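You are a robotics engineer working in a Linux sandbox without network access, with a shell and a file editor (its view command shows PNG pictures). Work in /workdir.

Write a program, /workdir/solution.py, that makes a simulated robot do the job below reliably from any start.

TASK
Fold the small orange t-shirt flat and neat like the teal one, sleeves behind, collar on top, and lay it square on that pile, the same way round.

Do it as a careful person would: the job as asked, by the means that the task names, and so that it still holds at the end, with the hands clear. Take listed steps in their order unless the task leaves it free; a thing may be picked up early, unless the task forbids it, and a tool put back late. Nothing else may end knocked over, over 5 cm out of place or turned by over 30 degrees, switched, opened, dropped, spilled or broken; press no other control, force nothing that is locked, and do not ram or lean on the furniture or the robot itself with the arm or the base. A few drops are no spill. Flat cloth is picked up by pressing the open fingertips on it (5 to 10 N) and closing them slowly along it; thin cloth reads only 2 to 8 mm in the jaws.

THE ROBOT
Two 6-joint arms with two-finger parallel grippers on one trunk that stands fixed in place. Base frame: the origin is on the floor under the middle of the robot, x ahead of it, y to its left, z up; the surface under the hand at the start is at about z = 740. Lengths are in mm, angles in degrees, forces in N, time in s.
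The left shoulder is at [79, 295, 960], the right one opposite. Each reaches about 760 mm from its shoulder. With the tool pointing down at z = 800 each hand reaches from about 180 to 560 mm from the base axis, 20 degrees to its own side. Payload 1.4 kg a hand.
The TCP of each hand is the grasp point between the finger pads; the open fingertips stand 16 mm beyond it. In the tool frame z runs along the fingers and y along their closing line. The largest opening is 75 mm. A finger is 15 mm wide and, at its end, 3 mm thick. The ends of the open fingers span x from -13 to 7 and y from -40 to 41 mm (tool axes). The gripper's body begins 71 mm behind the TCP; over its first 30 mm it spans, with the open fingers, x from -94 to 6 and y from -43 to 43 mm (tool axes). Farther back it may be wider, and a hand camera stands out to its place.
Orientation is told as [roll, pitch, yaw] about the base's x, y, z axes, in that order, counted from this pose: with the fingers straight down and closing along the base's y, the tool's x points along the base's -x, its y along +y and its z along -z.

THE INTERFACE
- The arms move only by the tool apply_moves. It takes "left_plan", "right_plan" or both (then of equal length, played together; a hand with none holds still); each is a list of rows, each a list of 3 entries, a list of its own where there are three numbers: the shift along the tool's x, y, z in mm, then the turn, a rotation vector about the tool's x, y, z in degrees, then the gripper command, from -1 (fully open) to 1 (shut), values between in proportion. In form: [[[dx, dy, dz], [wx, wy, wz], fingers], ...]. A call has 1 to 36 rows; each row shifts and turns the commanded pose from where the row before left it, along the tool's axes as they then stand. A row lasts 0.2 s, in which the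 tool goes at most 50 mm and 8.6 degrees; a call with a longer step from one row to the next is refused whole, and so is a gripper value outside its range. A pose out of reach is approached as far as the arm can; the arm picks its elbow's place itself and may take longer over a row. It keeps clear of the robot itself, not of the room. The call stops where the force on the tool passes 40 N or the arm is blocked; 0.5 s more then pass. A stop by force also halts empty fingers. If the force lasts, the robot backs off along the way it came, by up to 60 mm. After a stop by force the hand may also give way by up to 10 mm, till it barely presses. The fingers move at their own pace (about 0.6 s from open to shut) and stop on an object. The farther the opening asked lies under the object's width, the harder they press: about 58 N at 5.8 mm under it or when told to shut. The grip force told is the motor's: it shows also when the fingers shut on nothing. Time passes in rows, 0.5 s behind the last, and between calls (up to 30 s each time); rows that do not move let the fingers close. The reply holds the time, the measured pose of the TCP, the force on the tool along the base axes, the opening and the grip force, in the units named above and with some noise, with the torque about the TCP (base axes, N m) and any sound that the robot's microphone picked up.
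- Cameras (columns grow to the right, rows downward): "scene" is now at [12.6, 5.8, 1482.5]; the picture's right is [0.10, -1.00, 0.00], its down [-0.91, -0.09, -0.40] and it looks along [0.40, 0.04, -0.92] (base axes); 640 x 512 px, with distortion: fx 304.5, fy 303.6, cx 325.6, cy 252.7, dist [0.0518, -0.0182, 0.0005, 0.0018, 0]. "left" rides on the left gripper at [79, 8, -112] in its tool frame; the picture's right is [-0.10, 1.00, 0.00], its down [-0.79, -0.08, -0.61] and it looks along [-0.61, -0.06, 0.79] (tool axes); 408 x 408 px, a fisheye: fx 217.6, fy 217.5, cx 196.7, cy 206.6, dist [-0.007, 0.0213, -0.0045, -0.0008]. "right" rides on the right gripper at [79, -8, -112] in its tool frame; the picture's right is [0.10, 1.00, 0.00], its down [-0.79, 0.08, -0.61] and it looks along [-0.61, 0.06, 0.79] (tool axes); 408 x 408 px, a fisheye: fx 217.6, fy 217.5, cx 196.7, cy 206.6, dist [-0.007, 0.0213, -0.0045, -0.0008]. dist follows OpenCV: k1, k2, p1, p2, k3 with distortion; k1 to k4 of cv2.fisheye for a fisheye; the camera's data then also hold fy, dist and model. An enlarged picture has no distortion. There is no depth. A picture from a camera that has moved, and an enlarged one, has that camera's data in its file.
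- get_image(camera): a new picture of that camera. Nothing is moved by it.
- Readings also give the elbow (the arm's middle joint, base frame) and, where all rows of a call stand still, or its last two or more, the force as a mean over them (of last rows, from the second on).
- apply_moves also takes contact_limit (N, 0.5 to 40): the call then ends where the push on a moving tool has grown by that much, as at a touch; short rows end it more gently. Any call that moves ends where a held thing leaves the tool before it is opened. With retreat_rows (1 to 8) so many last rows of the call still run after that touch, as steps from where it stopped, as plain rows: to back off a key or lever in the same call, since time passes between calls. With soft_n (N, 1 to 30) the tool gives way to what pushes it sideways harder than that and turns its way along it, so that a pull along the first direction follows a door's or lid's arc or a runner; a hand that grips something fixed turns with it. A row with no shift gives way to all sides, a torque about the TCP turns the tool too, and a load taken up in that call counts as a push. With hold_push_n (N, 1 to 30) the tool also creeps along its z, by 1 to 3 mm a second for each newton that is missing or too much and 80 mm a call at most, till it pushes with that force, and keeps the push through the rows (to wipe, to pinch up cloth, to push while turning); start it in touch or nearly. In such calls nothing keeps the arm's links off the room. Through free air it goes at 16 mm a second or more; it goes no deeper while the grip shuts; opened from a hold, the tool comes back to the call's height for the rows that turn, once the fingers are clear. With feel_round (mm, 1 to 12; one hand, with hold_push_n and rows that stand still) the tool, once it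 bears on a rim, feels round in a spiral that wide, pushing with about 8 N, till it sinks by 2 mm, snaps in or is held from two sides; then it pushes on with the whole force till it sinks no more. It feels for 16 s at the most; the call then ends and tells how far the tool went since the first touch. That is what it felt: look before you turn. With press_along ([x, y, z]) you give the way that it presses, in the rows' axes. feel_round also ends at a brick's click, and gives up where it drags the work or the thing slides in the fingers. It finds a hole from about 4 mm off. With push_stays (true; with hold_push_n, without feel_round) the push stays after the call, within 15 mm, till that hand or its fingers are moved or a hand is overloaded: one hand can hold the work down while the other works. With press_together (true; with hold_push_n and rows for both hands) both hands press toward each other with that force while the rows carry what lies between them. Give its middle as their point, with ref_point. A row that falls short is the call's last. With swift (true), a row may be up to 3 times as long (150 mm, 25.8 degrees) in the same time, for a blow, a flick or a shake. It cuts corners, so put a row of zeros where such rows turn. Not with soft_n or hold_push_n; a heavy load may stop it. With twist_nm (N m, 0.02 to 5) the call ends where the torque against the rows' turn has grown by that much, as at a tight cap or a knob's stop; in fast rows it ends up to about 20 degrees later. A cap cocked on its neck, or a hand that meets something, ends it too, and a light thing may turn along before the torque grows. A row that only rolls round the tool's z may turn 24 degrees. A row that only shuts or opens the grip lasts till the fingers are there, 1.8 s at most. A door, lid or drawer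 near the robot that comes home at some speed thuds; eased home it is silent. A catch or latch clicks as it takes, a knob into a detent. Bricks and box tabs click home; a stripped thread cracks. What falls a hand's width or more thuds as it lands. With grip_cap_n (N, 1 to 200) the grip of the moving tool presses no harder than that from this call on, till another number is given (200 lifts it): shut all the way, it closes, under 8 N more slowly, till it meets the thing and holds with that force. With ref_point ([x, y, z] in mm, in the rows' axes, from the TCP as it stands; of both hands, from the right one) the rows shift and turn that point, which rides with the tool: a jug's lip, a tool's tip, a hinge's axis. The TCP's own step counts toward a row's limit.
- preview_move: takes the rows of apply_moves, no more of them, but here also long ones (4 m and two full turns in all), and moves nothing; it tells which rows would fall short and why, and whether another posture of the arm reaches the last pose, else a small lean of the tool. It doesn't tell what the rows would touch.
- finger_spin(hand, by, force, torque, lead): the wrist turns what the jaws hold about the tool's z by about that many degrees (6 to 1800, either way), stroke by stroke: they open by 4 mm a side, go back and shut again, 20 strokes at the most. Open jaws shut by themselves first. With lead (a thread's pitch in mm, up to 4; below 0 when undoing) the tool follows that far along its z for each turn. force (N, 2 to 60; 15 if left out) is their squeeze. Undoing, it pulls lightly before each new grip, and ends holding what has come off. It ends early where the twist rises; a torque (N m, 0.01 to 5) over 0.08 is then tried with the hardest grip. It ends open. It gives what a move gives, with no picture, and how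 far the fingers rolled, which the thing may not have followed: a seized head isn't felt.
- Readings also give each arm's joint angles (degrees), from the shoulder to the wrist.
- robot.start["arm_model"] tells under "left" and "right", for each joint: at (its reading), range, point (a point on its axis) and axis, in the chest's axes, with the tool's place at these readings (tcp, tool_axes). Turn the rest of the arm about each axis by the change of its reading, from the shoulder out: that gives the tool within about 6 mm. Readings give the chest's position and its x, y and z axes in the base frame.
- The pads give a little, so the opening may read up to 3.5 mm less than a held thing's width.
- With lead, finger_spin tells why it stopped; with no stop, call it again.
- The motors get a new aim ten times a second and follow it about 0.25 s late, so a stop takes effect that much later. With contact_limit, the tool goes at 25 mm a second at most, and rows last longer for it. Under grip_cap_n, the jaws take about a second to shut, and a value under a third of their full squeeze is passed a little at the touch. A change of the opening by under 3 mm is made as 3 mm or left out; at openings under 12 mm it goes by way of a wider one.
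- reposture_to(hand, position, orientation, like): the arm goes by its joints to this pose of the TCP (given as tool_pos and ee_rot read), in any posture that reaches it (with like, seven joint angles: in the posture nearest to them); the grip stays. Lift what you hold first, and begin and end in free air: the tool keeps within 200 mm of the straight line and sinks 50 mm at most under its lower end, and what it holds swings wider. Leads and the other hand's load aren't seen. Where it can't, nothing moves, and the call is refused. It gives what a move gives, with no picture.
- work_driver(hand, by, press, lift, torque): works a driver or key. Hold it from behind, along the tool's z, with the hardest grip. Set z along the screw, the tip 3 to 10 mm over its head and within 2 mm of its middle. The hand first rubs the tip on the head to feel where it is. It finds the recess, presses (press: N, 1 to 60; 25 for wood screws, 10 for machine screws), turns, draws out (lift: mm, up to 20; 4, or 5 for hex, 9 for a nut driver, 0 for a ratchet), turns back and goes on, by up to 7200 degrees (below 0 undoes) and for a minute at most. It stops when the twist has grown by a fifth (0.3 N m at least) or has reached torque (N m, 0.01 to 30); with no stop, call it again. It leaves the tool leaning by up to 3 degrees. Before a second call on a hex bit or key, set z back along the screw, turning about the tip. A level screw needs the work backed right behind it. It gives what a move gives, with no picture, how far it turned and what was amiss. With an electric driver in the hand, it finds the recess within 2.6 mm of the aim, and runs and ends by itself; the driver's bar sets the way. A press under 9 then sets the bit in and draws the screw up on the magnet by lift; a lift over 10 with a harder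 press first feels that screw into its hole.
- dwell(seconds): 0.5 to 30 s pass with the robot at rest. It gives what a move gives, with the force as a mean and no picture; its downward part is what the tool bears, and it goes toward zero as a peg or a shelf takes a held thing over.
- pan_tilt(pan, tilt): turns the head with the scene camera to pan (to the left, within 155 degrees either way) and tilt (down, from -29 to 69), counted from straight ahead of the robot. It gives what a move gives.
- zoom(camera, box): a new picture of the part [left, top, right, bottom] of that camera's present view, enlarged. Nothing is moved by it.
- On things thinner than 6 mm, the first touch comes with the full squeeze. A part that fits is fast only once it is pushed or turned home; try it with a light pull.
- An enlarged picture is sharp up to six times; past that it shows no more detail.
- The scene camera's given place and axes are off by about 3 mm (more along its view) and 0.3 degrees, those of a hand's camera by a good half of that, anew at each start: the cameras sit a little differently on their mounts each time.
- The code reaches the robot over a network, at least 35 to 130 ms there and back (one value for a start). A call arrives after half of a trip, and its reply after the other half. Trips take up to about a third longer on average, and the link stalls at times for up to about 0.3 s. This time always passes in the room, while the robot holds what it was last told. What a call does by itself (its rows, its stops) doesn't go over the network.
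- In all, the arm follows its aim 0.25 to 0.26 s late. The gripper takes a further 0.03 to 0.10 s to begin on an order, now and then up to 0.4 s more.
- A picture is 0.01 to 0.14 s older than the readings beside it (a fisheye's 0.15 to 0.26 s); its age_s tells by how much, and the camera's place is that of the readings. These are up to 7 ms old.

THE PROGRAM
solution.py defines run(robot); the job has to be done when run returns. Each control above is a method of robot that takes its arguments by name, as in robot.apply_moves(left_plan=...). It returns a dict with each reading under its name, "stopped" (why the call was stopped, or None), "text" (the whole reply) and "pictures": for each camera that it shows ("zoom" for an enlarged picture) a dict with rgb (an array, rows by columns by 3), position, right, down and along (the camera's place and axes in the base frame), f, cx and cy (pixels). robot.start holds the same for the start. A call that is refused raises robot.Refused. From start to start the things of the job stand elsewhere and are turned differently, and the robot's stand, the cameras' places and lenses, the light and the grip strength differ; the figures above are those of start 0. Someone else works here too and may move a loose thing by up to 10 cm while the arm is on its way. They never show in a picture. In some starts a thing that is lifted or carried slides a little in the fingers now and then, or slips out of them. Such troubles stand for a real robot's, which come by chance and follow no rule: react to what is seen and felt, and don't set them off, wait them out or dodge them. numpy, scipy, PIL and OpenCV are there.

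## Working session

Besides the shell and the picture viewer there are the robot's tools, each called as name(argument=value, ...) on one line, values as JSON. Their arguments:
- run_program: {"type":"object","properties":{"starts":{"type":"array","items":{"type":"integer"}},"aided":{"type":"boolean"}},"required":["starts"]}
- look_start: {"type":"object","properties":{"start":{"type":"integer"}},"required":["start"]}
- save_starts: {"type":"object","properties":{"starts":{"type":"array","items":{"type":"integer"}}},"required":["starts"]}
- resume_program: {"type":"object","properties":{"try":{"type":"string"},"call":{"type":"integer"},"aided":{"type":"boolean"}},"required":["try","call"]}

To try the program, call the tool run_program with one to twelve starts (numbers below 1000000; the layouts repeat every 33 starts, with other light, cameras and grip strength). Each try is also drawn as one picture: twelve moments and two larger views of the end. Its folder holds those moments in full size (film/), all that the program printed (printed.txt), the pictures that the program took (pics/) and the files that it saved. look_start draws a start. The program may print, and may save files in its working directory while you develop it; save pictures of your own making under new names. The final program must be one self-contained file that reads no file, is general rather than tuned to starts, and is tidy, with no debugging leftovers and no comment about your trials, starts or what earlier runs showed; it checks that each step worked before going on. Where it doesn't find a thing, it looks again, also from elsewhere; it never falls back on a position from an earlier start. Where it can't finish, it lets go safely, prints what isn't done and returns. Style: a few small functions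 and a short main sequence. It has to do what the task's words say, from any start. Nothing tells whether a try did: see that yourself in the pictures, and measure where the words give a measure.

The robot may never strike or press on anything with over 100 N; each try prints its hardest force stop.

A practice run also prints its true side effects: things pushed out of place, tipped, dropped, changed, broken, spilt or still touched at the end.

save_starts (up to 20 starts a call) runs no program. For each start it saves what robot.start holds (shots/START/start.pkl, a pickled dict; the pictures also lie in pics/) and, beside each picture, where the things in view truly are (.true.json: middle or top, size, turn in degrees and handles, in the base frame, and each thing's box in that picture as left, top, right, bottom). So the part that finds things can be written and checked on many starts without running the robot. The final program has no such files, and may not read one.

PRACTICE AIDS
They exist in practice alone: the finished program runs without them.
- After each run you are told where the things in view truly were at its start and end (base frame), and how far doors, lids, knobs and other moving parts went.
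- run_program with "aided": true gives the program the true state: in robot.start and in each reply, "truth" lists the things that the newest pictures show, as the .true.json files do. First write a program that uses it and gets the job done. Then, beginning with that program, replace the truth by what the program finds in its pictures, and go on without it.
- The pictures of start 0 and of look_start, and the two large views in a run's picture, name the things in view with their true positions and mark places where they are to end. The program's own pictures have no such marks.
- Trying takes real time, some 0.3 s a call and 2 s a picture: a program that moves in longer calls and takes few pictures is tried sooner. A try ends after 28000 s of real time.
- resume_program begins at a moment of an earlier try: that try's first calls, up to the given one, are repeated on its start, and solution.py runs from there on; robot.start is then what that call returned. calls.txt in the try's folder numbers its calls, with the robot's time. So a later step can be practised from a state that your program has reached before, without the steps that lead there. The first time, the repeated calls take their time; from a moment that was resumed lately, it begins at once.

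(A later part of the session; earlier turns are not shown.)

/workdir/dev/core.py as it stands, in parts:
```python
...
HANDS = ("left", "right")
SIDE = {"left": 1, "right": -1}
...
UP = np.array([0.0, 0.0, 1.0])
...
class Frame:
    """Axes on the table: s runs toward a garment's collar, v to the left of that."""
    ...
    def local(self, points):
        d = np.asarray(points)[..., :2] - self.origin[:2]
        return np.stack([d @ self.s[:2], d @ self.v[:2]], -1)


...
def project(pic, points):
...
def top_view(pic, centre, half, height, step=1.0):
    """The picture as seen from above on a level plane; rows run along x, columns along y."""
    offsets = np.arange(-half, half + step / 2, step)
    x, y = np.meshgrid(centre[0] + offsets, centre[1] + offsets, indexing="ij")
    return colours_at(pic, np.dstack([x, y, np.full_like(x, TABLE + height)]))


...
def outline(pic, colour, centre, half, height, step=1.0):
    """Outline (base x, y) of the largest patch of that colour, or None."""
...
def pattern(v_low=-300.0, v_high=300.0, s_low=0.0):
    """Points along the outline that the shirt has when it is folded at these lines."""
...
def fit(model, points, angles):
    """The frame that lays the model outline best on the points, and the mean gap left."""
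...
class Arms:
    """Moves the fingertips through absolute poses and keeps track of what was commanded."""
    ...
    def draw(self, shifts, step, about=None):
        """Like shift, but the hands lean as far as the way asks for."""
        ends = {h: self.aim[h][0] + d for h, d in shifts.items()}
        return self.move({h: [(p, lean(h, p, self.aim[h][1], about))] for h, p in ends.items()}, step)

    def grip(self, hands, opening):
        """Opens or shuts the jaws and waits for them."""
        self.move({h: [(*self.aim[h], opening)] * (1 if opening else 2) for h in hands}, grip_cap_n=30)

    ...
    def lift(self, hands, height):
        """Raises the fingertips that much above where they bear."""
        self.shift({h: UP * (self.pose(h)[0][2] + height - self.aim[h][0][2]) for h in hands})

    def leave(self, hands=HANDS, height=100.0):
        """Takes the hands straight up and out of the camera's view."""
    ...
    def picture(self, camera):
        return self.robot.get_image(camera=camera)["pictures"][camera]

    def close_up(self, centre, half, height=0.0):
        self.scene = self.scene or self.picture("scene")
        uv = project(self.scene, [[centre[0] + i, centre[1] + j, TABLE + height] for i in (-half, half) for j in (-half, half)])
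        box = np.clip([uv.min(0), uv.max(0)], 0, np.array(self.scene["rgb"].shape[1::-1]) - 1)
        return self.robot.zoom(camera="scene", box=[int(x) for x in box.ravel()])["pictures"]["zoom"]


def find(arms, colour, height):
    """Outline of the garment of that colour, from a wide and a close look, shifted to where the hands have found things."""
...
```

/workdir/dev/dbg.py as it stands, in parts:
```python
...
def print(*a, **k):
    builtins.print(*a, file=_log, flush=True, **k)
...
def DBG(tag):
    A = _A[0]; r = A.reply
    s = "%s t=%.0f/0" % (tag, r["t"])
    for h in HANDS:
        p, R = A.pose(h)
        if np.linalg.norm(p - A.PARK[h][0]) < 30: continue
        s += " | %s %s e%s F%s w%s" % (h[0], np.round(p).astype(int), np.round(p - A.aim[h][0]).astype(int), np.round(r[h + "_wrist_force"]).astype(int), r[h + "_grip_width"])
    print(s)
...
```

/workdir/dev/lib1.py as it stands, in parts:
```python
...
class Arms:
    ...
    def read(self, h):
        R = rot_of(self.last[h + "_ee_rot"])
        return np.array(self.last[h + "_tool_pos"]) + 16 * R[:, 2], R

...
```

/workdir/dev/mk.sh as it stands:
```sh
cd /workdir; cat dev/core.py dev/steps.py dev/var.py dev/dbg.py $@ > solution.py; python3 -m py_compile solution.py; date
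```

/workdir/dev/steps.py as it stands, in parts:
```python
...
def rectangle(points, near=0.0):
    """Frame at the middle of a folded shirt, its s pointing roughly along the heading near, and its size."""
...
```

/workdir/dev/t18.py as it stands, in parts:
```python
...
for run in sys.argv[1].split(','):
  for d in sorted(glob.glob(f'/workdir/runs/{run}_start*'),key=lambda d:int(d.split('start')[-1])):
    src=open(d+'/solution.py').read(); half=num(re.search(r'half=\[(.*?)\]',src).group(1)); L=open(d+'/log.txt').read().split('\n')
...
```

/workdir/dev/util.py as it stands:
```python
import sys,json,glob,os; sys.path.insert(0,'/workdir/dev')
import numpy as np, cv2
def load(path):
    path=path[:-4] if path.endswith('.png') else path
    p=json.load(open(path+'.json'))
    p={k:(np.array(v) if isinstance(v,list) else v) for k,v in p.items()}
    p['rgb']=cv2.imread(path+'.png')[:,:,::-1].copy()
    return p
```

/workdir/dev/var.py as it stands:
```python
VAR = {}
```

```bash
cd /workdir/dev; cat > exp_rel.py <<'E'
def run(robot):
    arms = Arms(robot)
    import json
    centre, ang = {230: ((387, -259), -19.9), 235: ((387, -297), -0.9), 226: ((380, -243), -21.8)}[int(re.findall(r"start(\d+)", os.getcwd())[-1])]
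    end = Frame(centre, ang)
    def shot(tag):
        arms.scene = arms.picture("scene"); p = arms.close_up(centre, 200, 50)
        cv2.imwrite("v_%s.png" % tag, top_view(p, centre, 200, 55, 0.8)[::-1, ::-1, ::-1].clip(0, 255).astype(np.uint8))
        for h in HANDS: cv2.imwrite("h_%s_%s.png" % (tag, h), arms.picture(h)["rgb"][..., ::-1])
        DBG(tag)
    shot("0")
    arms.grip(HANDS, 24); shot("1")
    arms.draw({h: SIDE[h] * 35 * end.v + 12 * end.s + 12 * UP for h in HANDS}, 12); shot("2")
    arms.leave(height=170); shot("3")
E
bash mk.sh dev/exp_rel.py; grep -n "" ../runs/065_start235/calls.txt | sed -n 190,204p; grep -n "" ../runs/065_start226/calls.txt | sed -n 166,182p
```

```text
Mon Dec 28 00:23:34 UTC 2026
190:190 254.8 s apply_moves
191:191 256.2 s apply_moves
192:192 257.1 s apply_moves
193:193 257.1 s get_image
194:194 257.3 s get_image
195:195 260.3 s apply_moves
196:196 263.0 s apply_moves
197:197 263.8 s apply_moves
198:198 265.9 s apply_moves
199:199 270.2 s apply_moves
200:200 274.6 s apply_moves
201:201 275.6 s apply_moves
202:202 277.0 s apply_moves
203:203 278.5 s apply_moves
204:204 283.6 s apply_moves
166:166 199.0 s get_image
167:167 199.8 s apply_moves
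168:168 200.5 s apply_moves
169:169 201.9 s apply_moves
170:170 202.0 s get_image
171:171 204.9 s apply_moves
172:172 207.6 s apply_moves
173:173 208.3 s apply_moves
174:174 210.4 s apply_moves
175:175 213.6 s apply_moves
176:176 217.4 s apply_moves
177:177 218.4 s apply_moves
178:178 219.8 s apply_moves
179:179 221.3 s apply_moves
180:180 226.1 s apply_moves
181:181 226.2 s get_image
182:182 226.3 s zoom
```

resume_program(try="065_start230", call=166)

```text
start 230: the program ran to its end; ended at 232 s after 20 calls; force stops 0; side effects: child pile was pushed out of place; picture: runs/066_start230/film.png
truly, at the start (base frame, mm): small orange t-shirt middle [429.0, -59.0, 742.0], its own corners (two of the hem, then the upper outer ends) [[671.0, 92.0, 742.0], [649.0, -240.0, 742.0], [297.0, -303.0, 743.0], [331.0, 201.0, 743.0]], the middle of its top edge [227.0, -45.0, 742.0], 100% lying open; folded teal t-shirt middle [307.0, -510.0, 771.0], turned 87.0 degrees; folded yellow t-shirt middle [297.0, -498.0, 750.0], turned 84.0 degrees
truly, at the end (base frame, mm): small orange t-shirt middle [419.0, -239.0, 795.0], its own corners (two of the hem, then the upper outer ends) [[320.0, -228.0, 796.0], [333.0, -191.0, 797.0], [381.0, -283.0, 804.0], [434.0, -295.0, 790.0]], the middle of its top edge [319.0, -193.0, 793.0], 26% lying open
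```

```bash
cd /workdir/runs/066_start230; cat log.txt; python3 -c "
import cv2,numpy as np
rows=[np.hstack([cv2.resize(cv2.imread(f%t),(480,480)) for t in '0123']) for f in ('v_%s.png','h_%s_left.png','h_%s_right.png')]
cv2.imwrite('/workdir/dev/a.png',np.vstack(rows))"
```

```text
{}
0 t=222/0 | l [ 503 -235  816] e[0 0 0] F[ 2 -2  3] w5.7 | r [ 452 -355  798] e[0 0 0] F[0 1 0] w4.2
down t=222/0 | l [ 503 -235  816] e[0 0 0] F[ 2 -2  3] w5.7 | r [ 452 -355  798] e[0 0 0] F[0 1 0] w4.2
1 t=224/0 | l [ 507 -235  819] e[5 0 3] F[-2  1  2] w23.5 | r [ 452 -357  798] e[ 0 -2  0] F[0 0 0] w24.2
2 t=225/0 | l [ 528 -197  806] e[  2   9 -22] F[-1  1  0] w23.8 | r [ 451 -394  811] e[ 0 -2  1] F[-3  2  0] w24.2
3 t=232/0
```

View /workdir/dev/a.png

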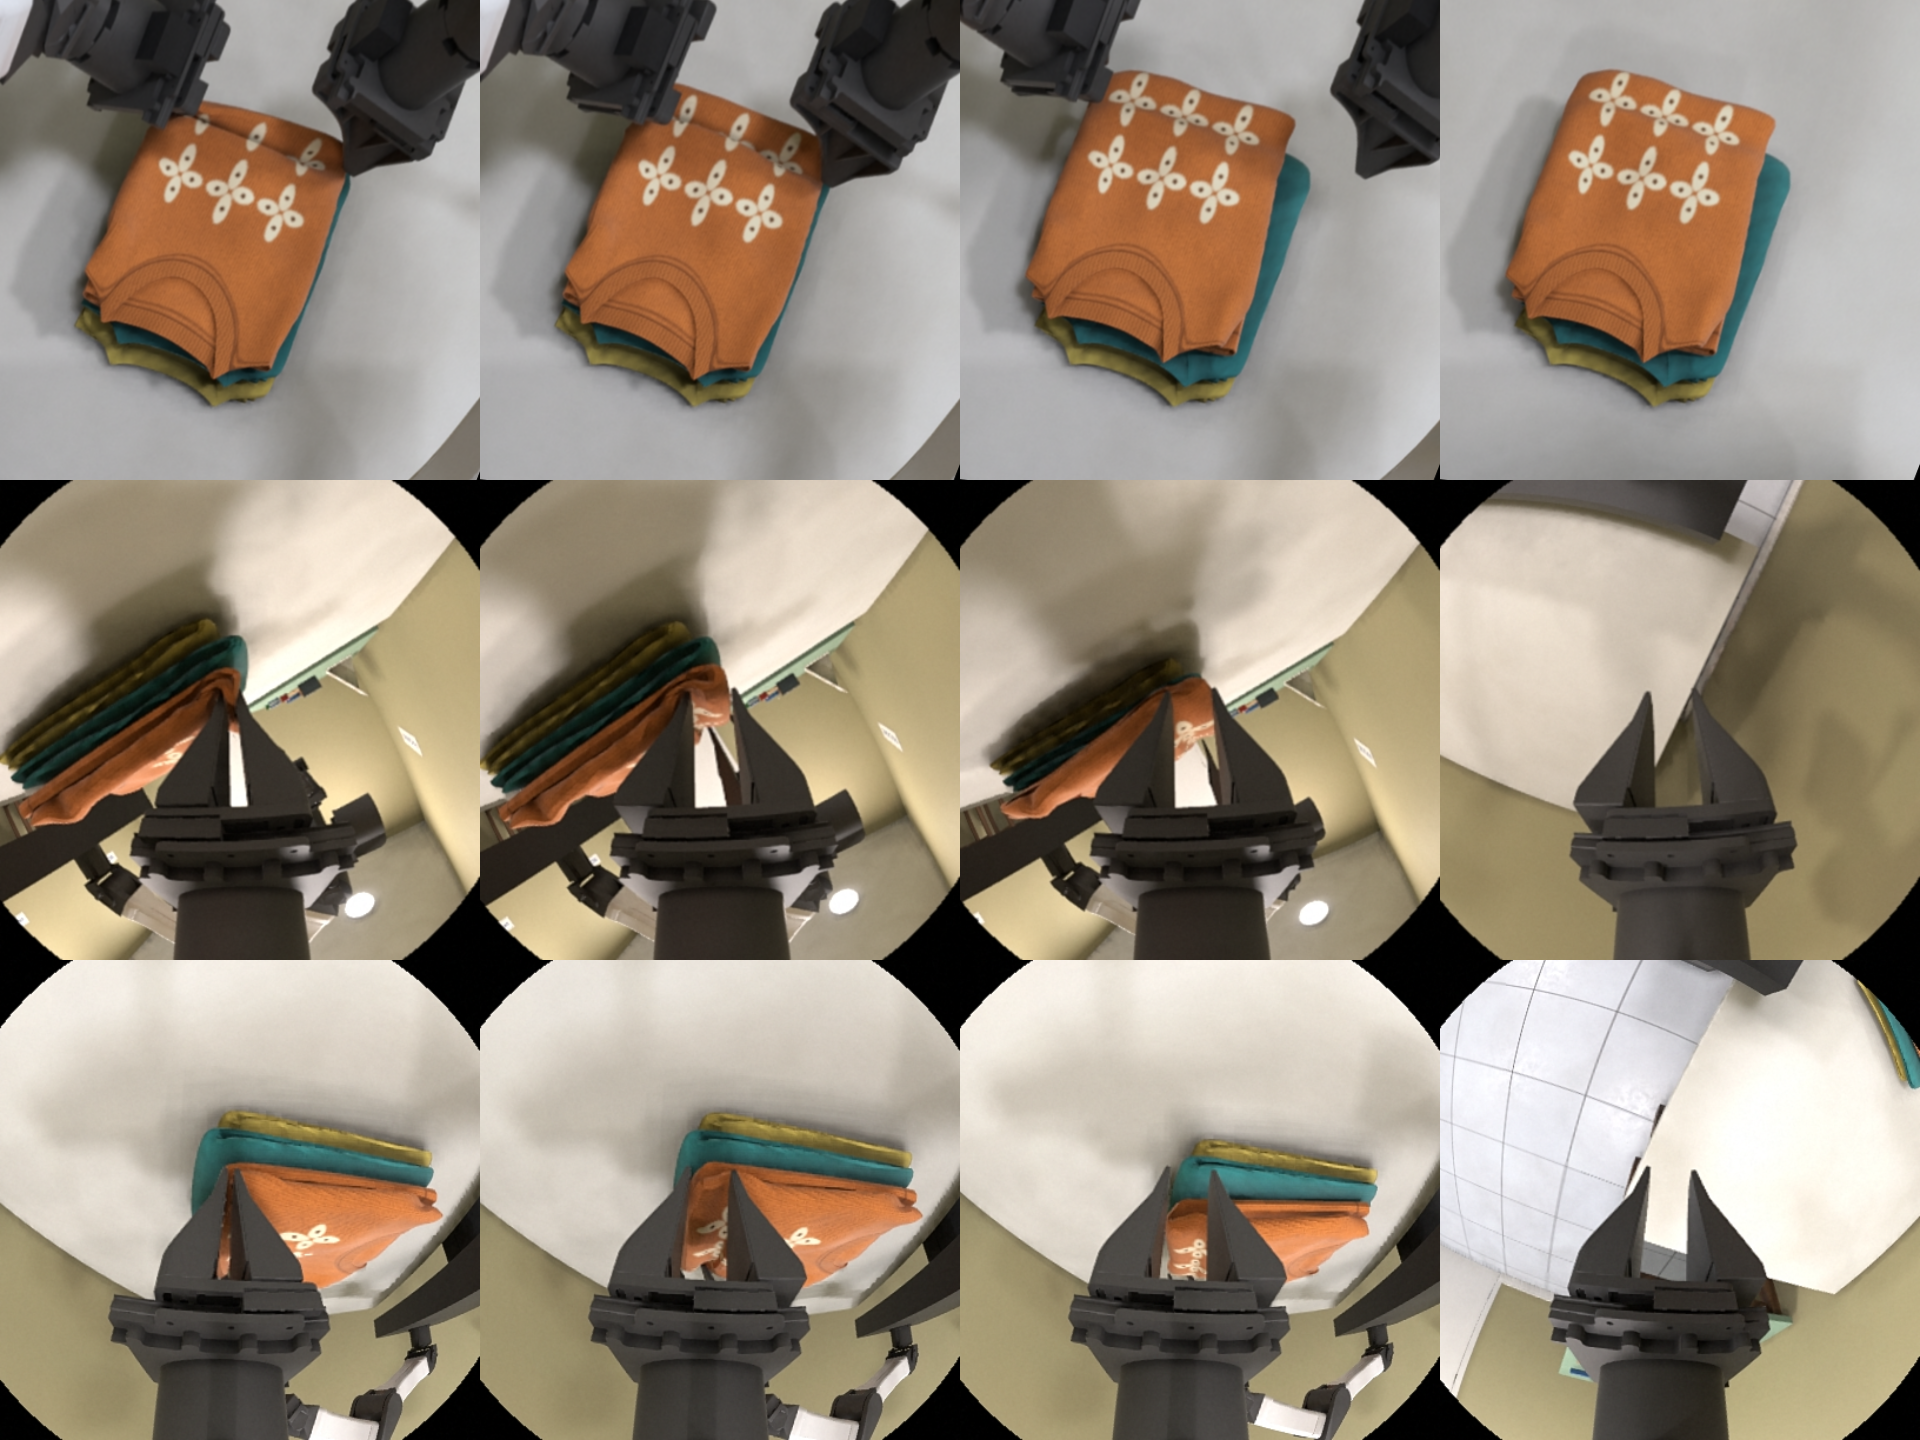

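```bash
cd /workdir/dev; cat > exp_rel.py <<'E'
def run(robot):
    arms = Arms(robot)
    centre, ang, el, er = {230: ((387, -259), -19.9, (1, -11, 20), (0, 4, 1)), 235: ((387, -297), -0.9, (-6, -6, 18), (-2, -2, 3)), 226: ((380, -243), -21.8, (-3, -6, 12), (-4, -1, 0))}[int(re.findall(r"start(\d+)", os.getcwd())[-1])]
    for h, e in zip(HANDS, (el, er)): arms.aim[h] = (arms.aim[h][0] - e, arms.aim[h][1])
    end = Frame(centre, ang)
    n = [0]
    def shot():
        tag = str(n[0]); n[0] += 1
        arms.scene = arms.scene or arms.picture("scene"); p = arms.close_up(centre, 200, 50)
        cv2.imwrite("v_%s.png" % tag, top_view(p, centre, 200, 55, 0.8)[::-1, ::-1, ::-1].clip(0, 255).astype(np.uint8))
        DBG(tag)
    release(arms, end, shot)
    arms.leave(height=170); shot()
    points = find(arms, "orange", 60); box, own = rectangle(points, ang); local = end.local(points)
    print("LAID", end.local(box.origin).round(), round(box.angle - ang, 1), own.round(), local.min(0).round(), local.max(0).round())
E
cat > rel1.py <<'E'
def release(arms, end, shot):
    arms.lift(HANDS, 8); shot()
    arms.grip(HANDS, 28); shot()
    arms.draw({h: SIDE[h] * 35 * end.v + 5 * end.s + 20 * UP for h in HANDS}, 12); shot()
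E
cat > rv.py <<'E'
import cv2,numpy as np,glob,sys
rows=[]
for d in sys.argv[2:]:
    d=glob.glob("/workdir/runs/%s_start*"%d)[0]; print(open(d+"/log.txt").read())
    ims=[cv2.resize(cv2.imread(f),(380,380)) for f in sorted(glob.glob(d+"/v_*.png"))][:5]
    rows.append(np.hstack(ims+[np.zeros((380,380,3),np.uint8)]*(5-len(ims))))
cv2.imwrite('/workdir/dev/%s.png'%sys.argv[1],np.vstack(rows))
E
bash mk.sh dev/exp_rel.py dev/rel1.py
```

```text
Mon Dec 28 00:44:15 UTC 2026
```

resume_program(try="065_start230", call=166)

```text
start 230: the program ran to its end; ended at 232 s after 12 calls; force stops 0; side effects: child pile was pushed out of place; picture: runs/067_start230/film.png
truly, at the start (base frame, mm): small orange t-shirt middle [429.0, -59.0, 742.0], its own corners (two of the hem, then the upper outer ends) [[671.0, 92.0, 742.0], [649.0, -240.0, 742.0], [297.0, -303.0, 743.0], [331.0, 201.0, 743.0]], the middle of its top edge [227.0, -45.0, 742.0], 100% lying open; folded teal t-shirt middle [307.0, -510.0, 771.0], turned 87.0 degrees; folded yellow t-shirt middle [297.0, -498.0, 750.0], turned 84.0 degrees
truly, at the end (base frame, mm): small orange t-shirt middle [410.0, -248.0, 795.0], its own corners (two of the hem, then the upper outer ends) [[315.0, -228.0, 796.0], [324.0, -199.0, 797.0], [370.0, -293.0, 804.0], [424.0, -303.0, 790.0]], the middle of its top edge [308.0, -203.0, 790.0], 25% lying open
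```

```bash
cd /workdir/dev; cat > rel2.py <<'E'
def release(arms, end, shot):
    for h in HANDS:
        arms.lift([h], 8)
        arms.grip([h], 28); shot()
        arms.draw({h: SIDE[h] * 35 * end.v + 5 * end.s + 20 * UP}, 12); shot()
E
bash mk.sh dev/exp_rel.py dev/rel2.py
```

```text
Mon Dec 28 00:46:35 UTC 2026
```

resume_program(try="065_start230", call=166)

```text
start 230: the program ran to its end; ended at 235 s after 16 calls; force stops 0; side effects: child pile was pushed out of place; picture: runs/068_start230/film.png
truly, at the start (base frame, mm): small orange t-shirt middle [429.0, -59.0, 742.0], its own corners (two of the hem, then the upper outer ends) [[671.0, 92.0, 742.0], [649.0, -240.0, 742.0], [297.0, -303.0, 743.0], [331.0, 201.0, 743.0]], the middle of its top edge [227.0, -45.0, 742.0], 100% lying open; folded teal t-shirt middle [307.0, -510.0, 771.0], turned 87.0 degrees; folded yellow t-shirt middle [297.0, -498.0, 750.0], turned 84.0 degrees
truly, at the end (base frame, mm): small orange t-shirt middle [408.0, -253.0, 796.0], its own corners (two of the hem, then the upper outer ends) [[314.0, -229.0, 795.0], [325.0, -200.0, 798.0], [366.0, -296.0, 804.0], [420.0, -308.0, 790.0]], the middle of its top edge [309.0, -203.0, 791.0], 25% lying open
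```

```bash
cd /workdir/dev; python3 rv.py a 067 068
```

```text
{}
0 t=223/0 | l [ 499 -231  823] e[-2 -6 -2] F[-1  0 -1] w5.7 | r [ 450 -355  801] e[-2  4 -5] F[-1  0 -1] w4.2
1 t=224/0 | l [ 502 -228  823] e[ 0 -4 -2] F[ 1 -2  0] w27.7 | r [ 450 -357  801] e[-1  2 -5] F[-1  0 -1] w28.2
2 t=226/0 | l [ 524 -193  834] e[  6   0 -10] F[ 1  0 -1] w27.7 | r [ 441 -392  818] e[-3  2 -8] F[-2  1 -1] w28.2
3 t=232/0
LAID [-2. 26.] 2.2 [233. 178.] [-117.  -64.] [113. 116.]

{}
0 t=224/0 | l [ 502 -229  823] e[ 1 -4 -2] F[ 0 -2  1] w27.7 | r [ 452 -355  798] e[0 4 1] F[-2  1  0] w4.2
1 t=226/0 | l [ 523 -193  833] e[  4   0 -11] F[ 1 -2 -2] w27.7 | r [ 452 -355  798] e[0 4 1] F[-1  1  1] w4.2
2 t=227/0 | l [ 523 -193  833] e[  5   0 -11] F[2 0 0] w27.7 | r [ 450 -356  801] e[-1  4 -5] F[0 1 0] w28.2
3 t=229/0 | l [ 523 -193  833] e[  5   0 -11] F[ 1 -1 -1] w27.7 | r [ 441 -392  818] e[-3  2 -8] F[-1  0 -1] w28.2
4 t=235/0
LAID [-3. 20.] -1.1 [234. 177.] [-121.  -68.] [115. 110.]
```

View /workdir/dev/a.png

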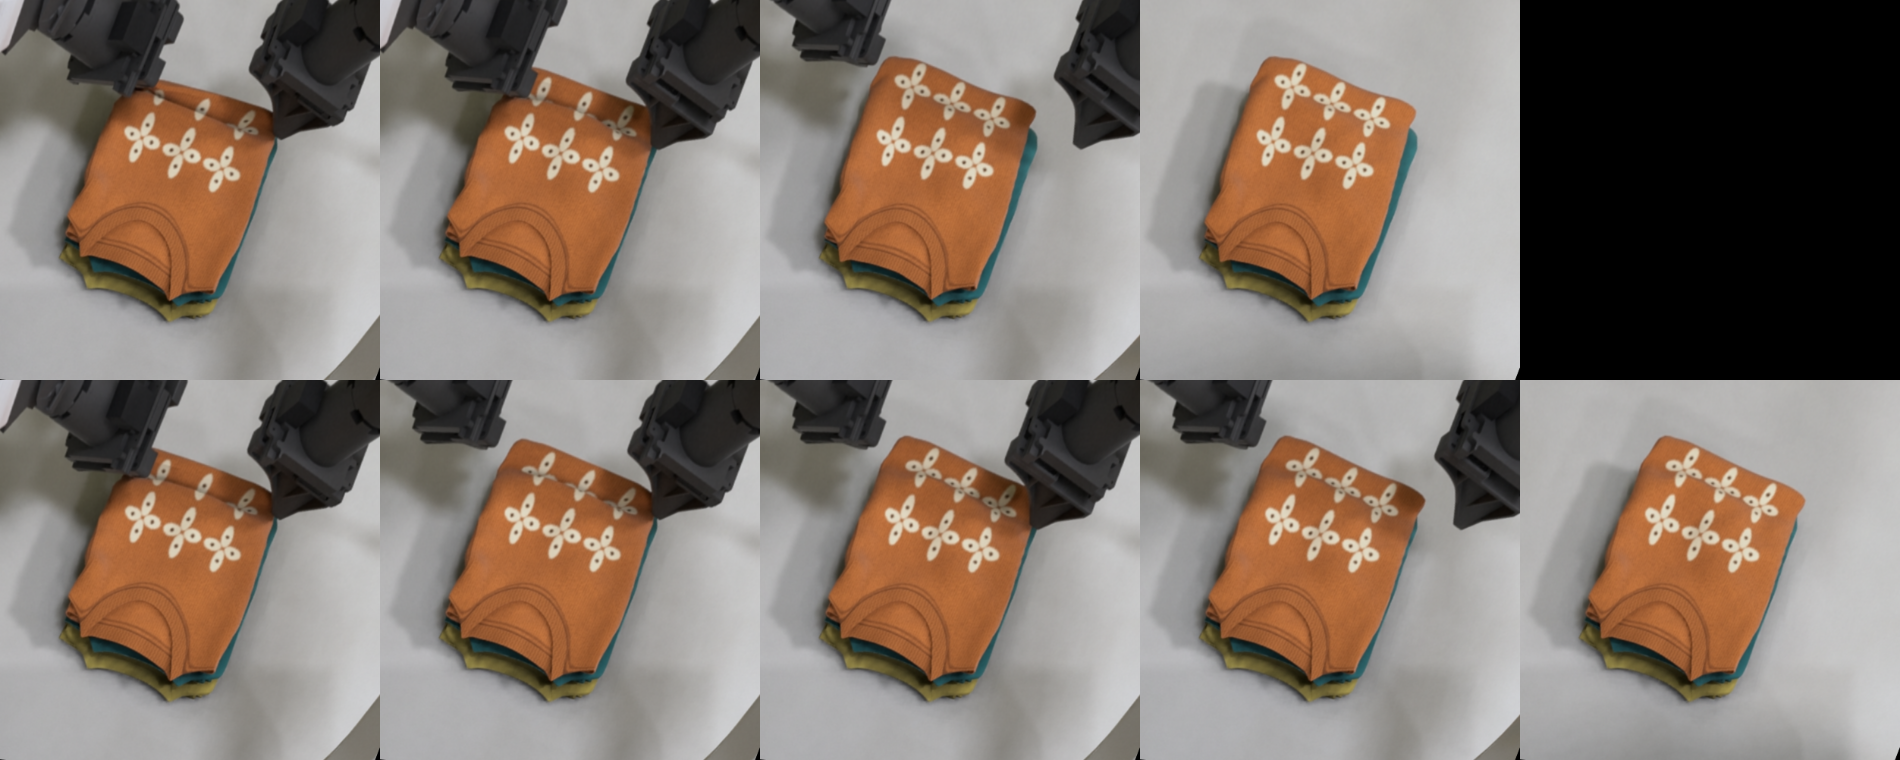

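View /workdir/dev/t.png

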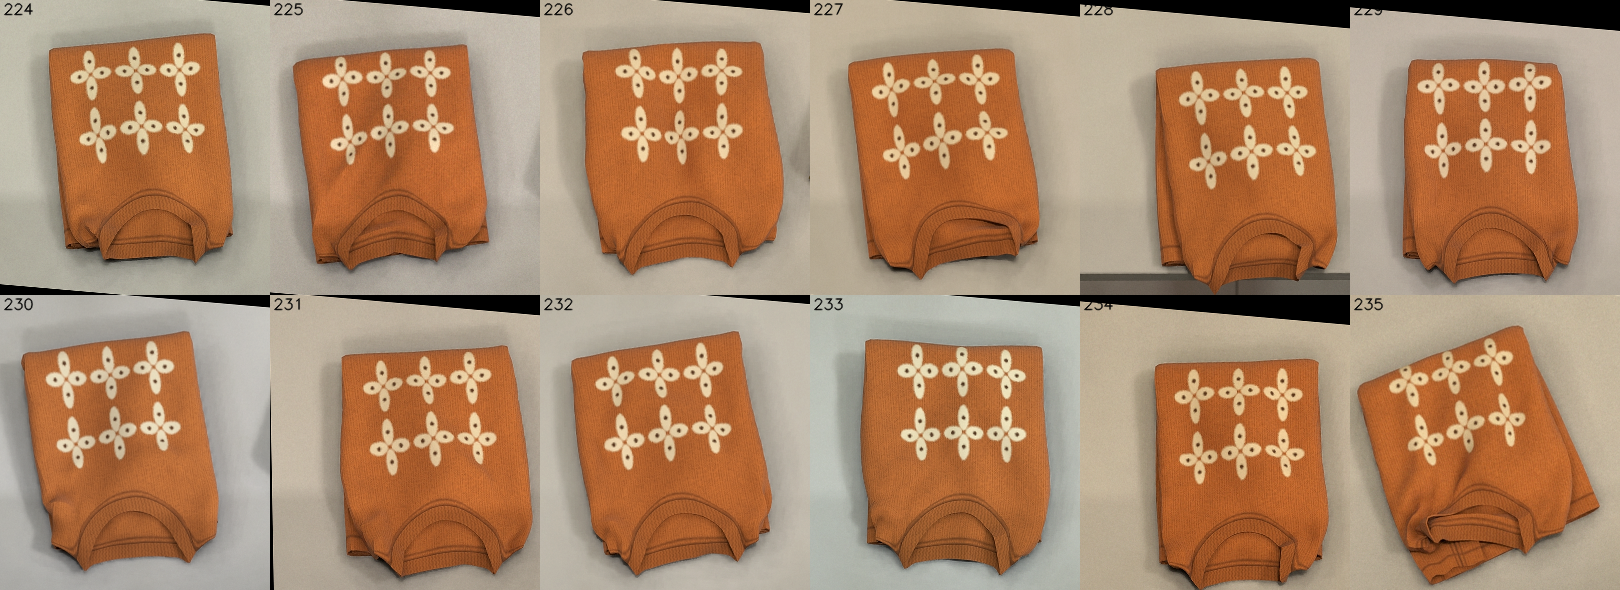

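```bash
cd /workdir/dev; cat pk2.py; grep -h -E "trim|^over" ../runs/065_start2*/log.txt | grep -A1 trim | cut -c1-160
```

```text
# usage: pk2.py out run starts : the packet just after the collar fold; prints the mid-fold measures
from util import *
from core import *
out,run=sys.argv[1],sys.argv[2]; k=1.0; cols=[]
for s in sys.argv[3].split(','):
    fs=sorted(glob.glob(f'/workdir/runs/{run}_start{s}/pics/*_zoom.png')); P=[]; strip=None
    for f in fs:
        p=load(f); o=outline(p,'orange',(450,0),330,8,3.0)
        if o is None: continue
        e=np.ptp(o,axis=0); c=(o.max(0)+o.min(0))/2
        if e[0]>400 and e[1]<260: strip=p
        d=project(p,np.c_[o,np.full(len(o),754)])
        if d.min()<3 or (d.max(0)>np.array(p['rgb'].shape[1::-1])-4).any(): continue
        if strip and 150<e[0]<300 and 140<e[1]<260 and abs(c[1])<70: P.append(p)
    if len(P)<2: continue
    o=outline(P[0],'orange',(350,0),200,8); F=Frame((0,0),0); l=F.local(o); hem=edge(l,0,-1,-45,45)
    F=Frame((hem(0),0),-np.degrees(np.arctan(hem[1]))); l=F.local(o)
    o2=outline(P[1],'orange',(350,0),200,14); l2=F.local(o2); cr=edge(l2,0,1,-60,60); v=(l2[:,1].max()+l2[:,1].min())/2
    print(s,'hem ang %.1f B %.0f | after: crease %.0f ang %.1f tips %.0f neck %.0f'%(F.angle,l[:,0].max(),cr(v),-np.degrees(cr[1]),l2[:,0].min(),edge(l2,0,-1,v-15,v+15)(v)))
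    x,y=np.meshgrid(np.arange(500,205,-1/k),np.arange(145,-125,-1/k),indexing='ij'); p=P[1]
    uv=project(p,np.dstack([x,y,np.full_like(x,754)])).astype(np.float32)
    im=cv2.remap(p['rgb'],uv[...,0],uv[...,1],cv2.INTER_CUBIC)[...,::-1].astype(float)
    im=(im*(190/np.percentile(im,90))).clip(0,255).astype(np.uint8); cv2.putText(im,s,(3,14),0,0.5,(0,0,0),1,cv2.LINE_AA); cols.append(im)
while len(cols)%6: cols.append(np.zeros_like(cols[0]))
cv2.imwrite(f'/workdir/dev/{out}.png',np.vstack([np.hstack(cols[i:i+6]) for i in range(0,len(cols),6)]))
trim [-5.  1.] turn 3.6
over t=166/0 | l [277  42 773] e[ 1 -2  8] F[ 0 -1  1] w3.0 | r [285 -60 770] e[2 2 6] F[0 1 1] w2.5
--
trim [-1.  2.] turn 6.3
over t=172/0 | l [283  55 769] e[ 4 -5  4] F[0 1 3] w3.1 | r [295 -49 769] e[2 5 5] F[0 0 1] w2.8
--
trim [-2.  2.] turn 5.8
over t=166/0 | l [281  58 769] e[ 3 -6  5] F[1 0 1] w2.8 | r [299 -58 770] e[5 6 6] F[0 2 0] w3.0
--
trim [8. 2.] turn 4.5
over t=162/0 | l [284  59 767] e[ 0 -1  3] F[-1  1  1] w3.1 | r [292 -48 771] e[-1  4  6] F[0 0 2] w2.8
--
trim [-6.  8.] turn 3.0
over t=179/0 | l [276  40 770] e[ 1 -3  6] F[1 0 1] w2.9 | r [286 -58 771] e[1 3 7] F[-2  0  1] w3.8
--
trim [-21.  10.] turn -0.1
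over t=178/0 | l [257  62 768] e[ 1 -2  4] F[0 0 1] w2.7 | r [254 -38 769] e[2 3 4] F[0 0 1] w2.7
--
trim [12. -2.] turn 7.9
over t=168/0 | l [301  52 771] e[ 9 -8  6] F[0 0 2] w3.1 | r [315 -55 772] e[4 6 8] F[0 0 2] w2.2
--
trim [-0. -7.] turn 5.3
over t=162/0 | l [280  54 768] e[ 3 -2  4] F[0 2 1] w1.7 | r [295 -64 769] e[3 4 4] F[1 2 0] w2.9
--
trim [ 6. -6.] turn 7.8
over t=162/0 | l [281  55 769] e[ 0 -3  5] F[0 1 2] w2.9 | r [300 -57 770] e[1 5 6] F[-2  1  2] w2.0
--
trim [ 0. -2.] turn 0.2
over t=159/0 | l [285  58 768] e[ 5 -2  4] F[0 0 2] w3.2 | r [288 -65 771] e[4 3 7] F[-1  0  0] w2.9
--
trim [-7. -7.] turn 5.7
over t=157/0 | l [275  52 766] e[ 4 -4  1] F[0 0 1] w2.6 | r [284 -57 771] e[3 3 6] F[1 1 0] w2.6
--
trim [-17. -13.] turn 15.7
over t=218/0 | l [267  28 773] e[ 1 -4  8] F[0 0 3] w3.5 | r [305 -68 772] e[3 5 7] F[-1  1  1] w2.3
```

```bash
cd /workdir/dev; cat > seq.py <<'E'
# usage: seq.py out run start : all zooms as top views
from util import *
from core import *
out,run,s=sys.argv[1:4]; ims=[]
for f in sorted(glob.glob(f'/workdir/runs/{run}_start{s}/pics/*_zoom.png')):
    p=load(f); o=outline(p,'orange',(450,0),500,8,3.0)
    if o is None: continue
    c=(o.max(0)+o.min(0))/2
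    uv=project(p,np.array([[c[0],c[1],745]]))[0]
    if np.abs(uv/np.array(p['rgb'].shape[1::-1])-0.5).max()>0.2: continue
    x,y=np.meshgrid(c[0]+np.linspace(270,-270,460),c[1]+np.linspace(270,-270,460),indexing='ij')
    uv=project(p,np.dstack([x,y,np.full_like(x,748)])).astype(np.float32)
    im=cv2.remap(p['rgb'],uv[...,0],uv[...,1],cv2.INTER_CUBIC)[...,::-1].astype(float)
    im=(im*(200/np.percentile(im,90))).clip(0,255).astype(np.uint8); cv2.putText(im,f.split('/')[-1][:3],(3,14),0,0.5,(0,0,255),1,cv2.LINE_AA); ims.append(im)
while len(ims)%4: ims.append(np.zeros_like(ims[0]))
cv2.imwrite(f'/workdir/dev/{out}.png',np.vstack([np.hstack(ims[i:i+4]) for i in range(0,len(ims),4)]))
E
python3 seq.py a 065 235
```

```text
(no output)
```

View /workdir/dev/a.png

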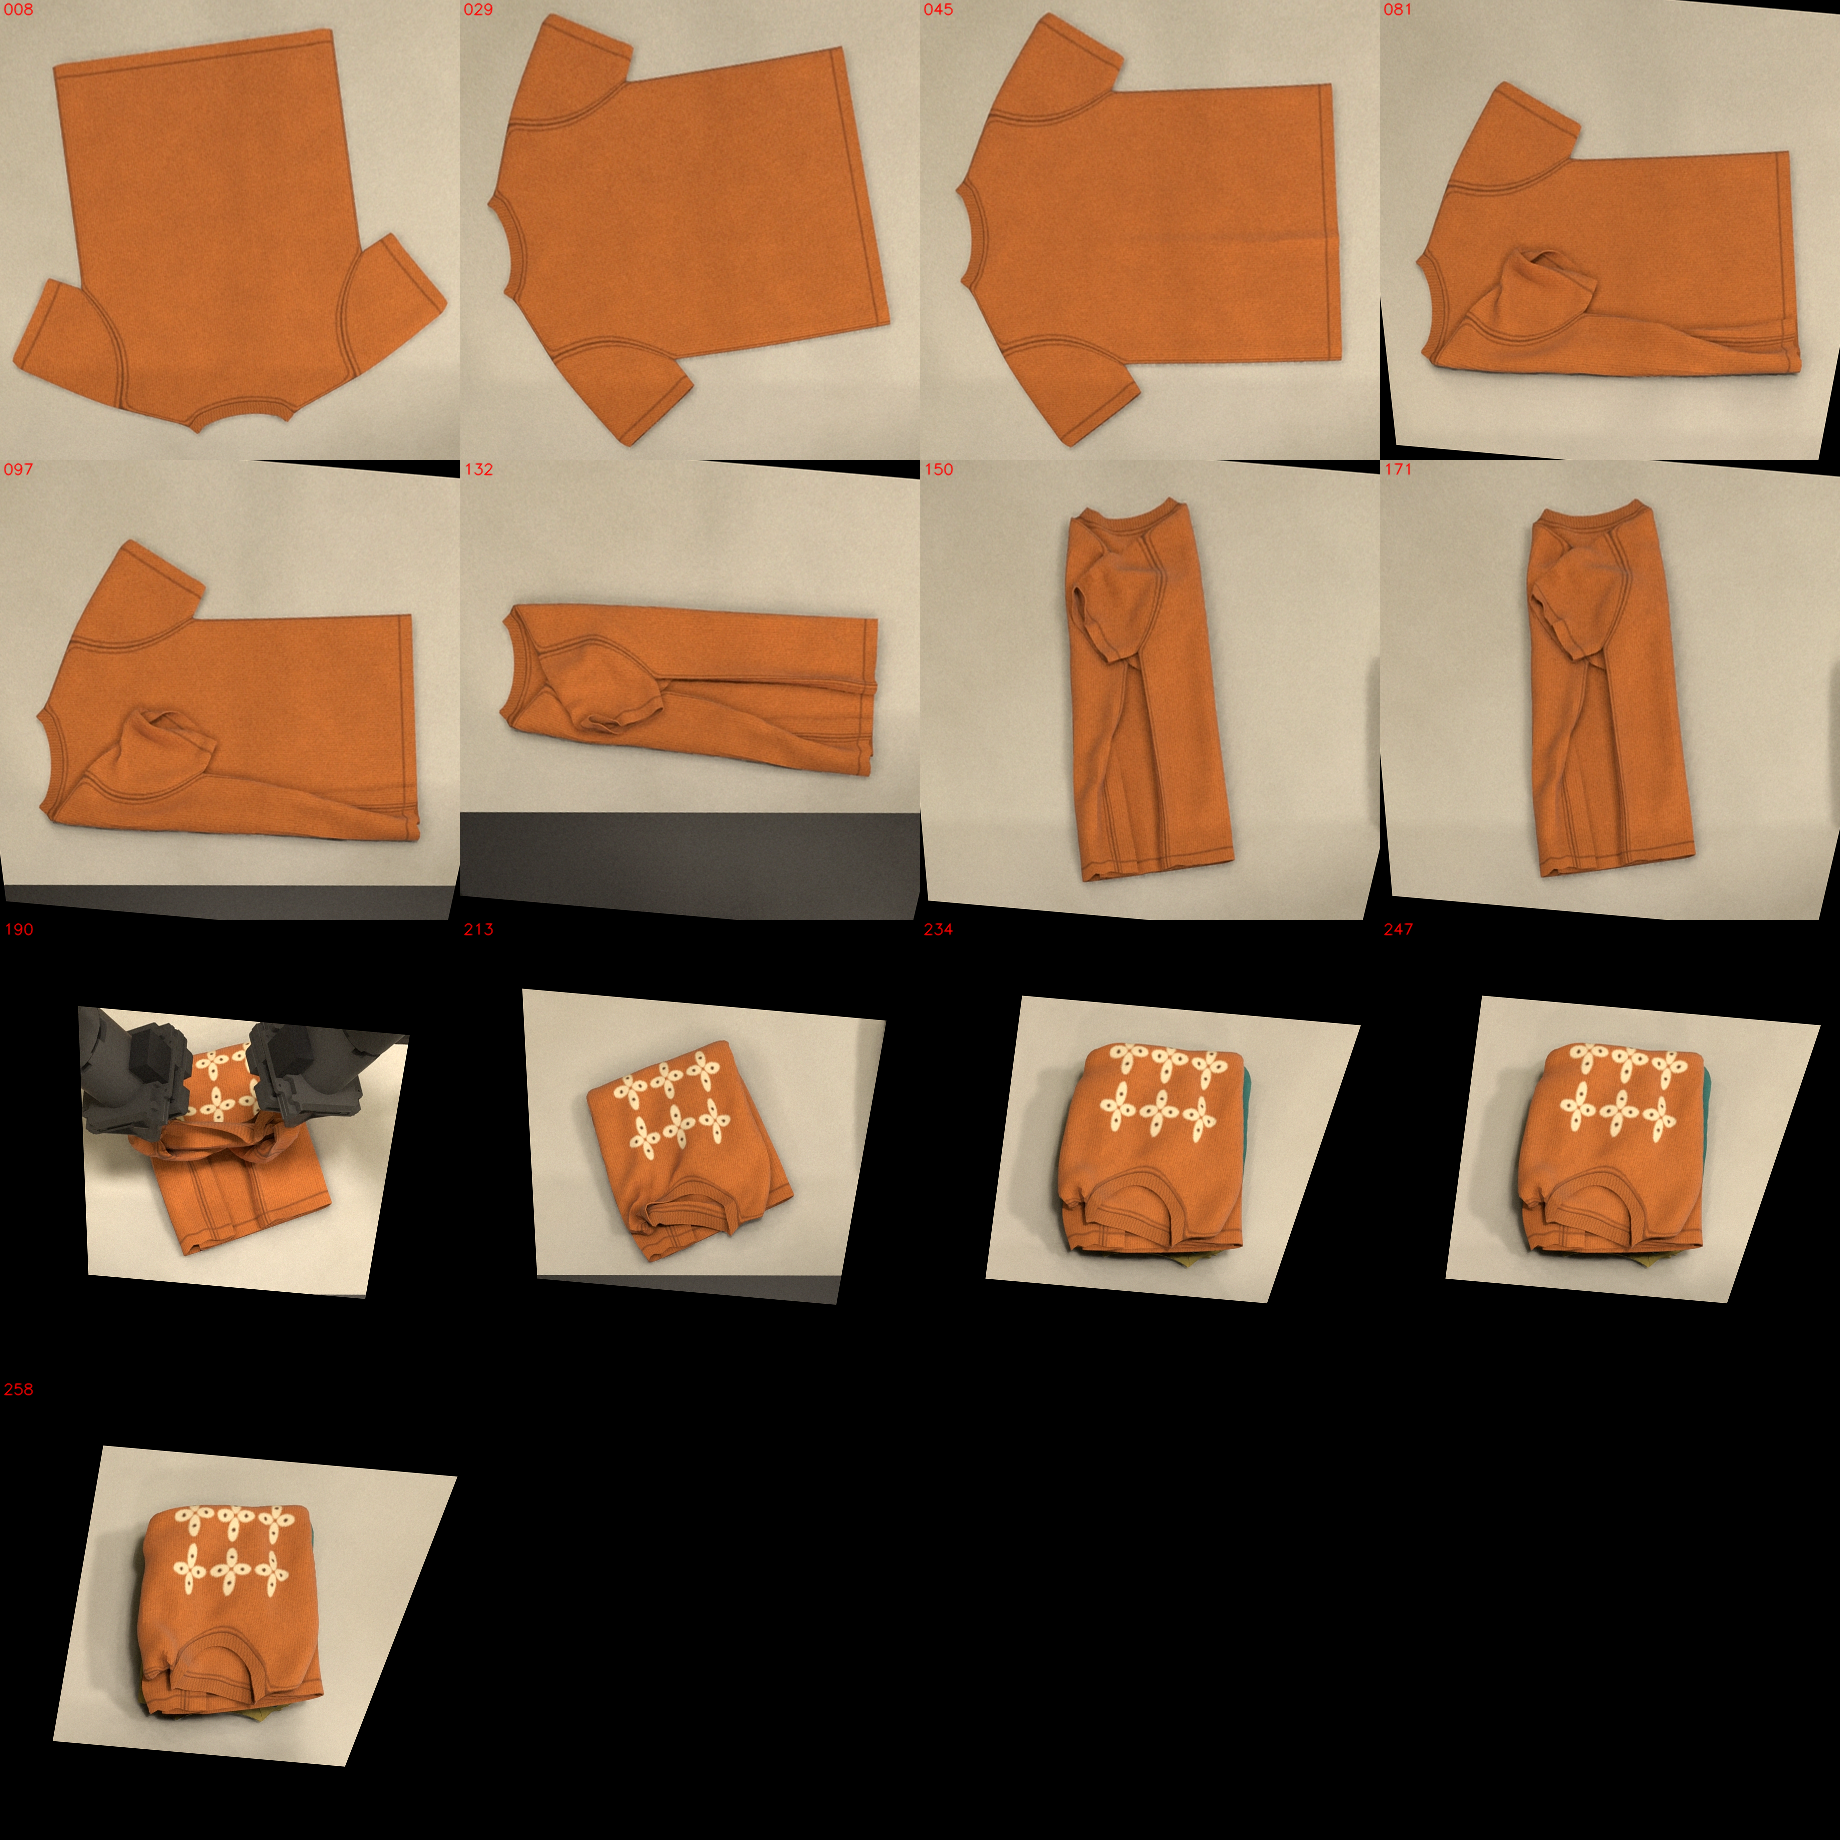

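```bash
cd /workdir/dev; cat > strips.py <<'E'
# usage: strips.py out runs : the strip before the collar fold
from util import *
from core import *
import re
out=sys.argv[1]; ims=[]
for run in sys.argv[2].split(','):
  for d in sorted(glob.glob(f'/workdir/runs/{run}_start*'),key=lambda d:int(d.split('start')[-1])):
    last=None
    for f in sorted(glob.glob(d+'/pics/*_zoom.png')):
        p=load(f); o=outline(p,'orange',(450,0),330,8,3.0)
        if o is None: continue
        e=np.ptp(o,axis=0)
        if e[0]>400 and e[1]<260: last=(p,o); break
    if last is None: continue
    p,o=last; F,_=fit(pattern(-83,83),o,[0])
    s,v=np.meshgrid(np.linspace(460,-10,470),np.linspace(108,-108,216),indexing='ij')
    P=F.origin+s[...,None]*F.s+v[...,None]*F.v+7*UP
    uv=project(p,P).astype(np.float32)
    im=cv2.remap(p['rgb'],uv[...,0],uv[...,1],cv2.INTER_CUBIC)[...,::-1].astype(float)
    im=(im*(200/np.percentile(im,90))).clip(0,255).astype(np.uint8)
    try: w=re.findall(r"lifted \[.*?w([\d.]+) .*?w([\d.]+)",open(d+'/log.txt').read())[:2]
    except: w=[]
    cv2.putText(im,d.split('start')[-1]+" "+" ".join("/".join(x) for x in w),(3,12),0,0.45,(255,0,0),1,cv2.LINE_AA); ims.append(im)
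while len(ims)%8: ims.append(np.zeros_like(ims[0]))
cv2.imwrite(f'/workdir/dev/{out}.png',np.vstack([np.hstack(ims[i:i+8]) for i in range(0,len(ims),8)]))
E
python3 strips.py a 064,065
```

```text
(no output)
```

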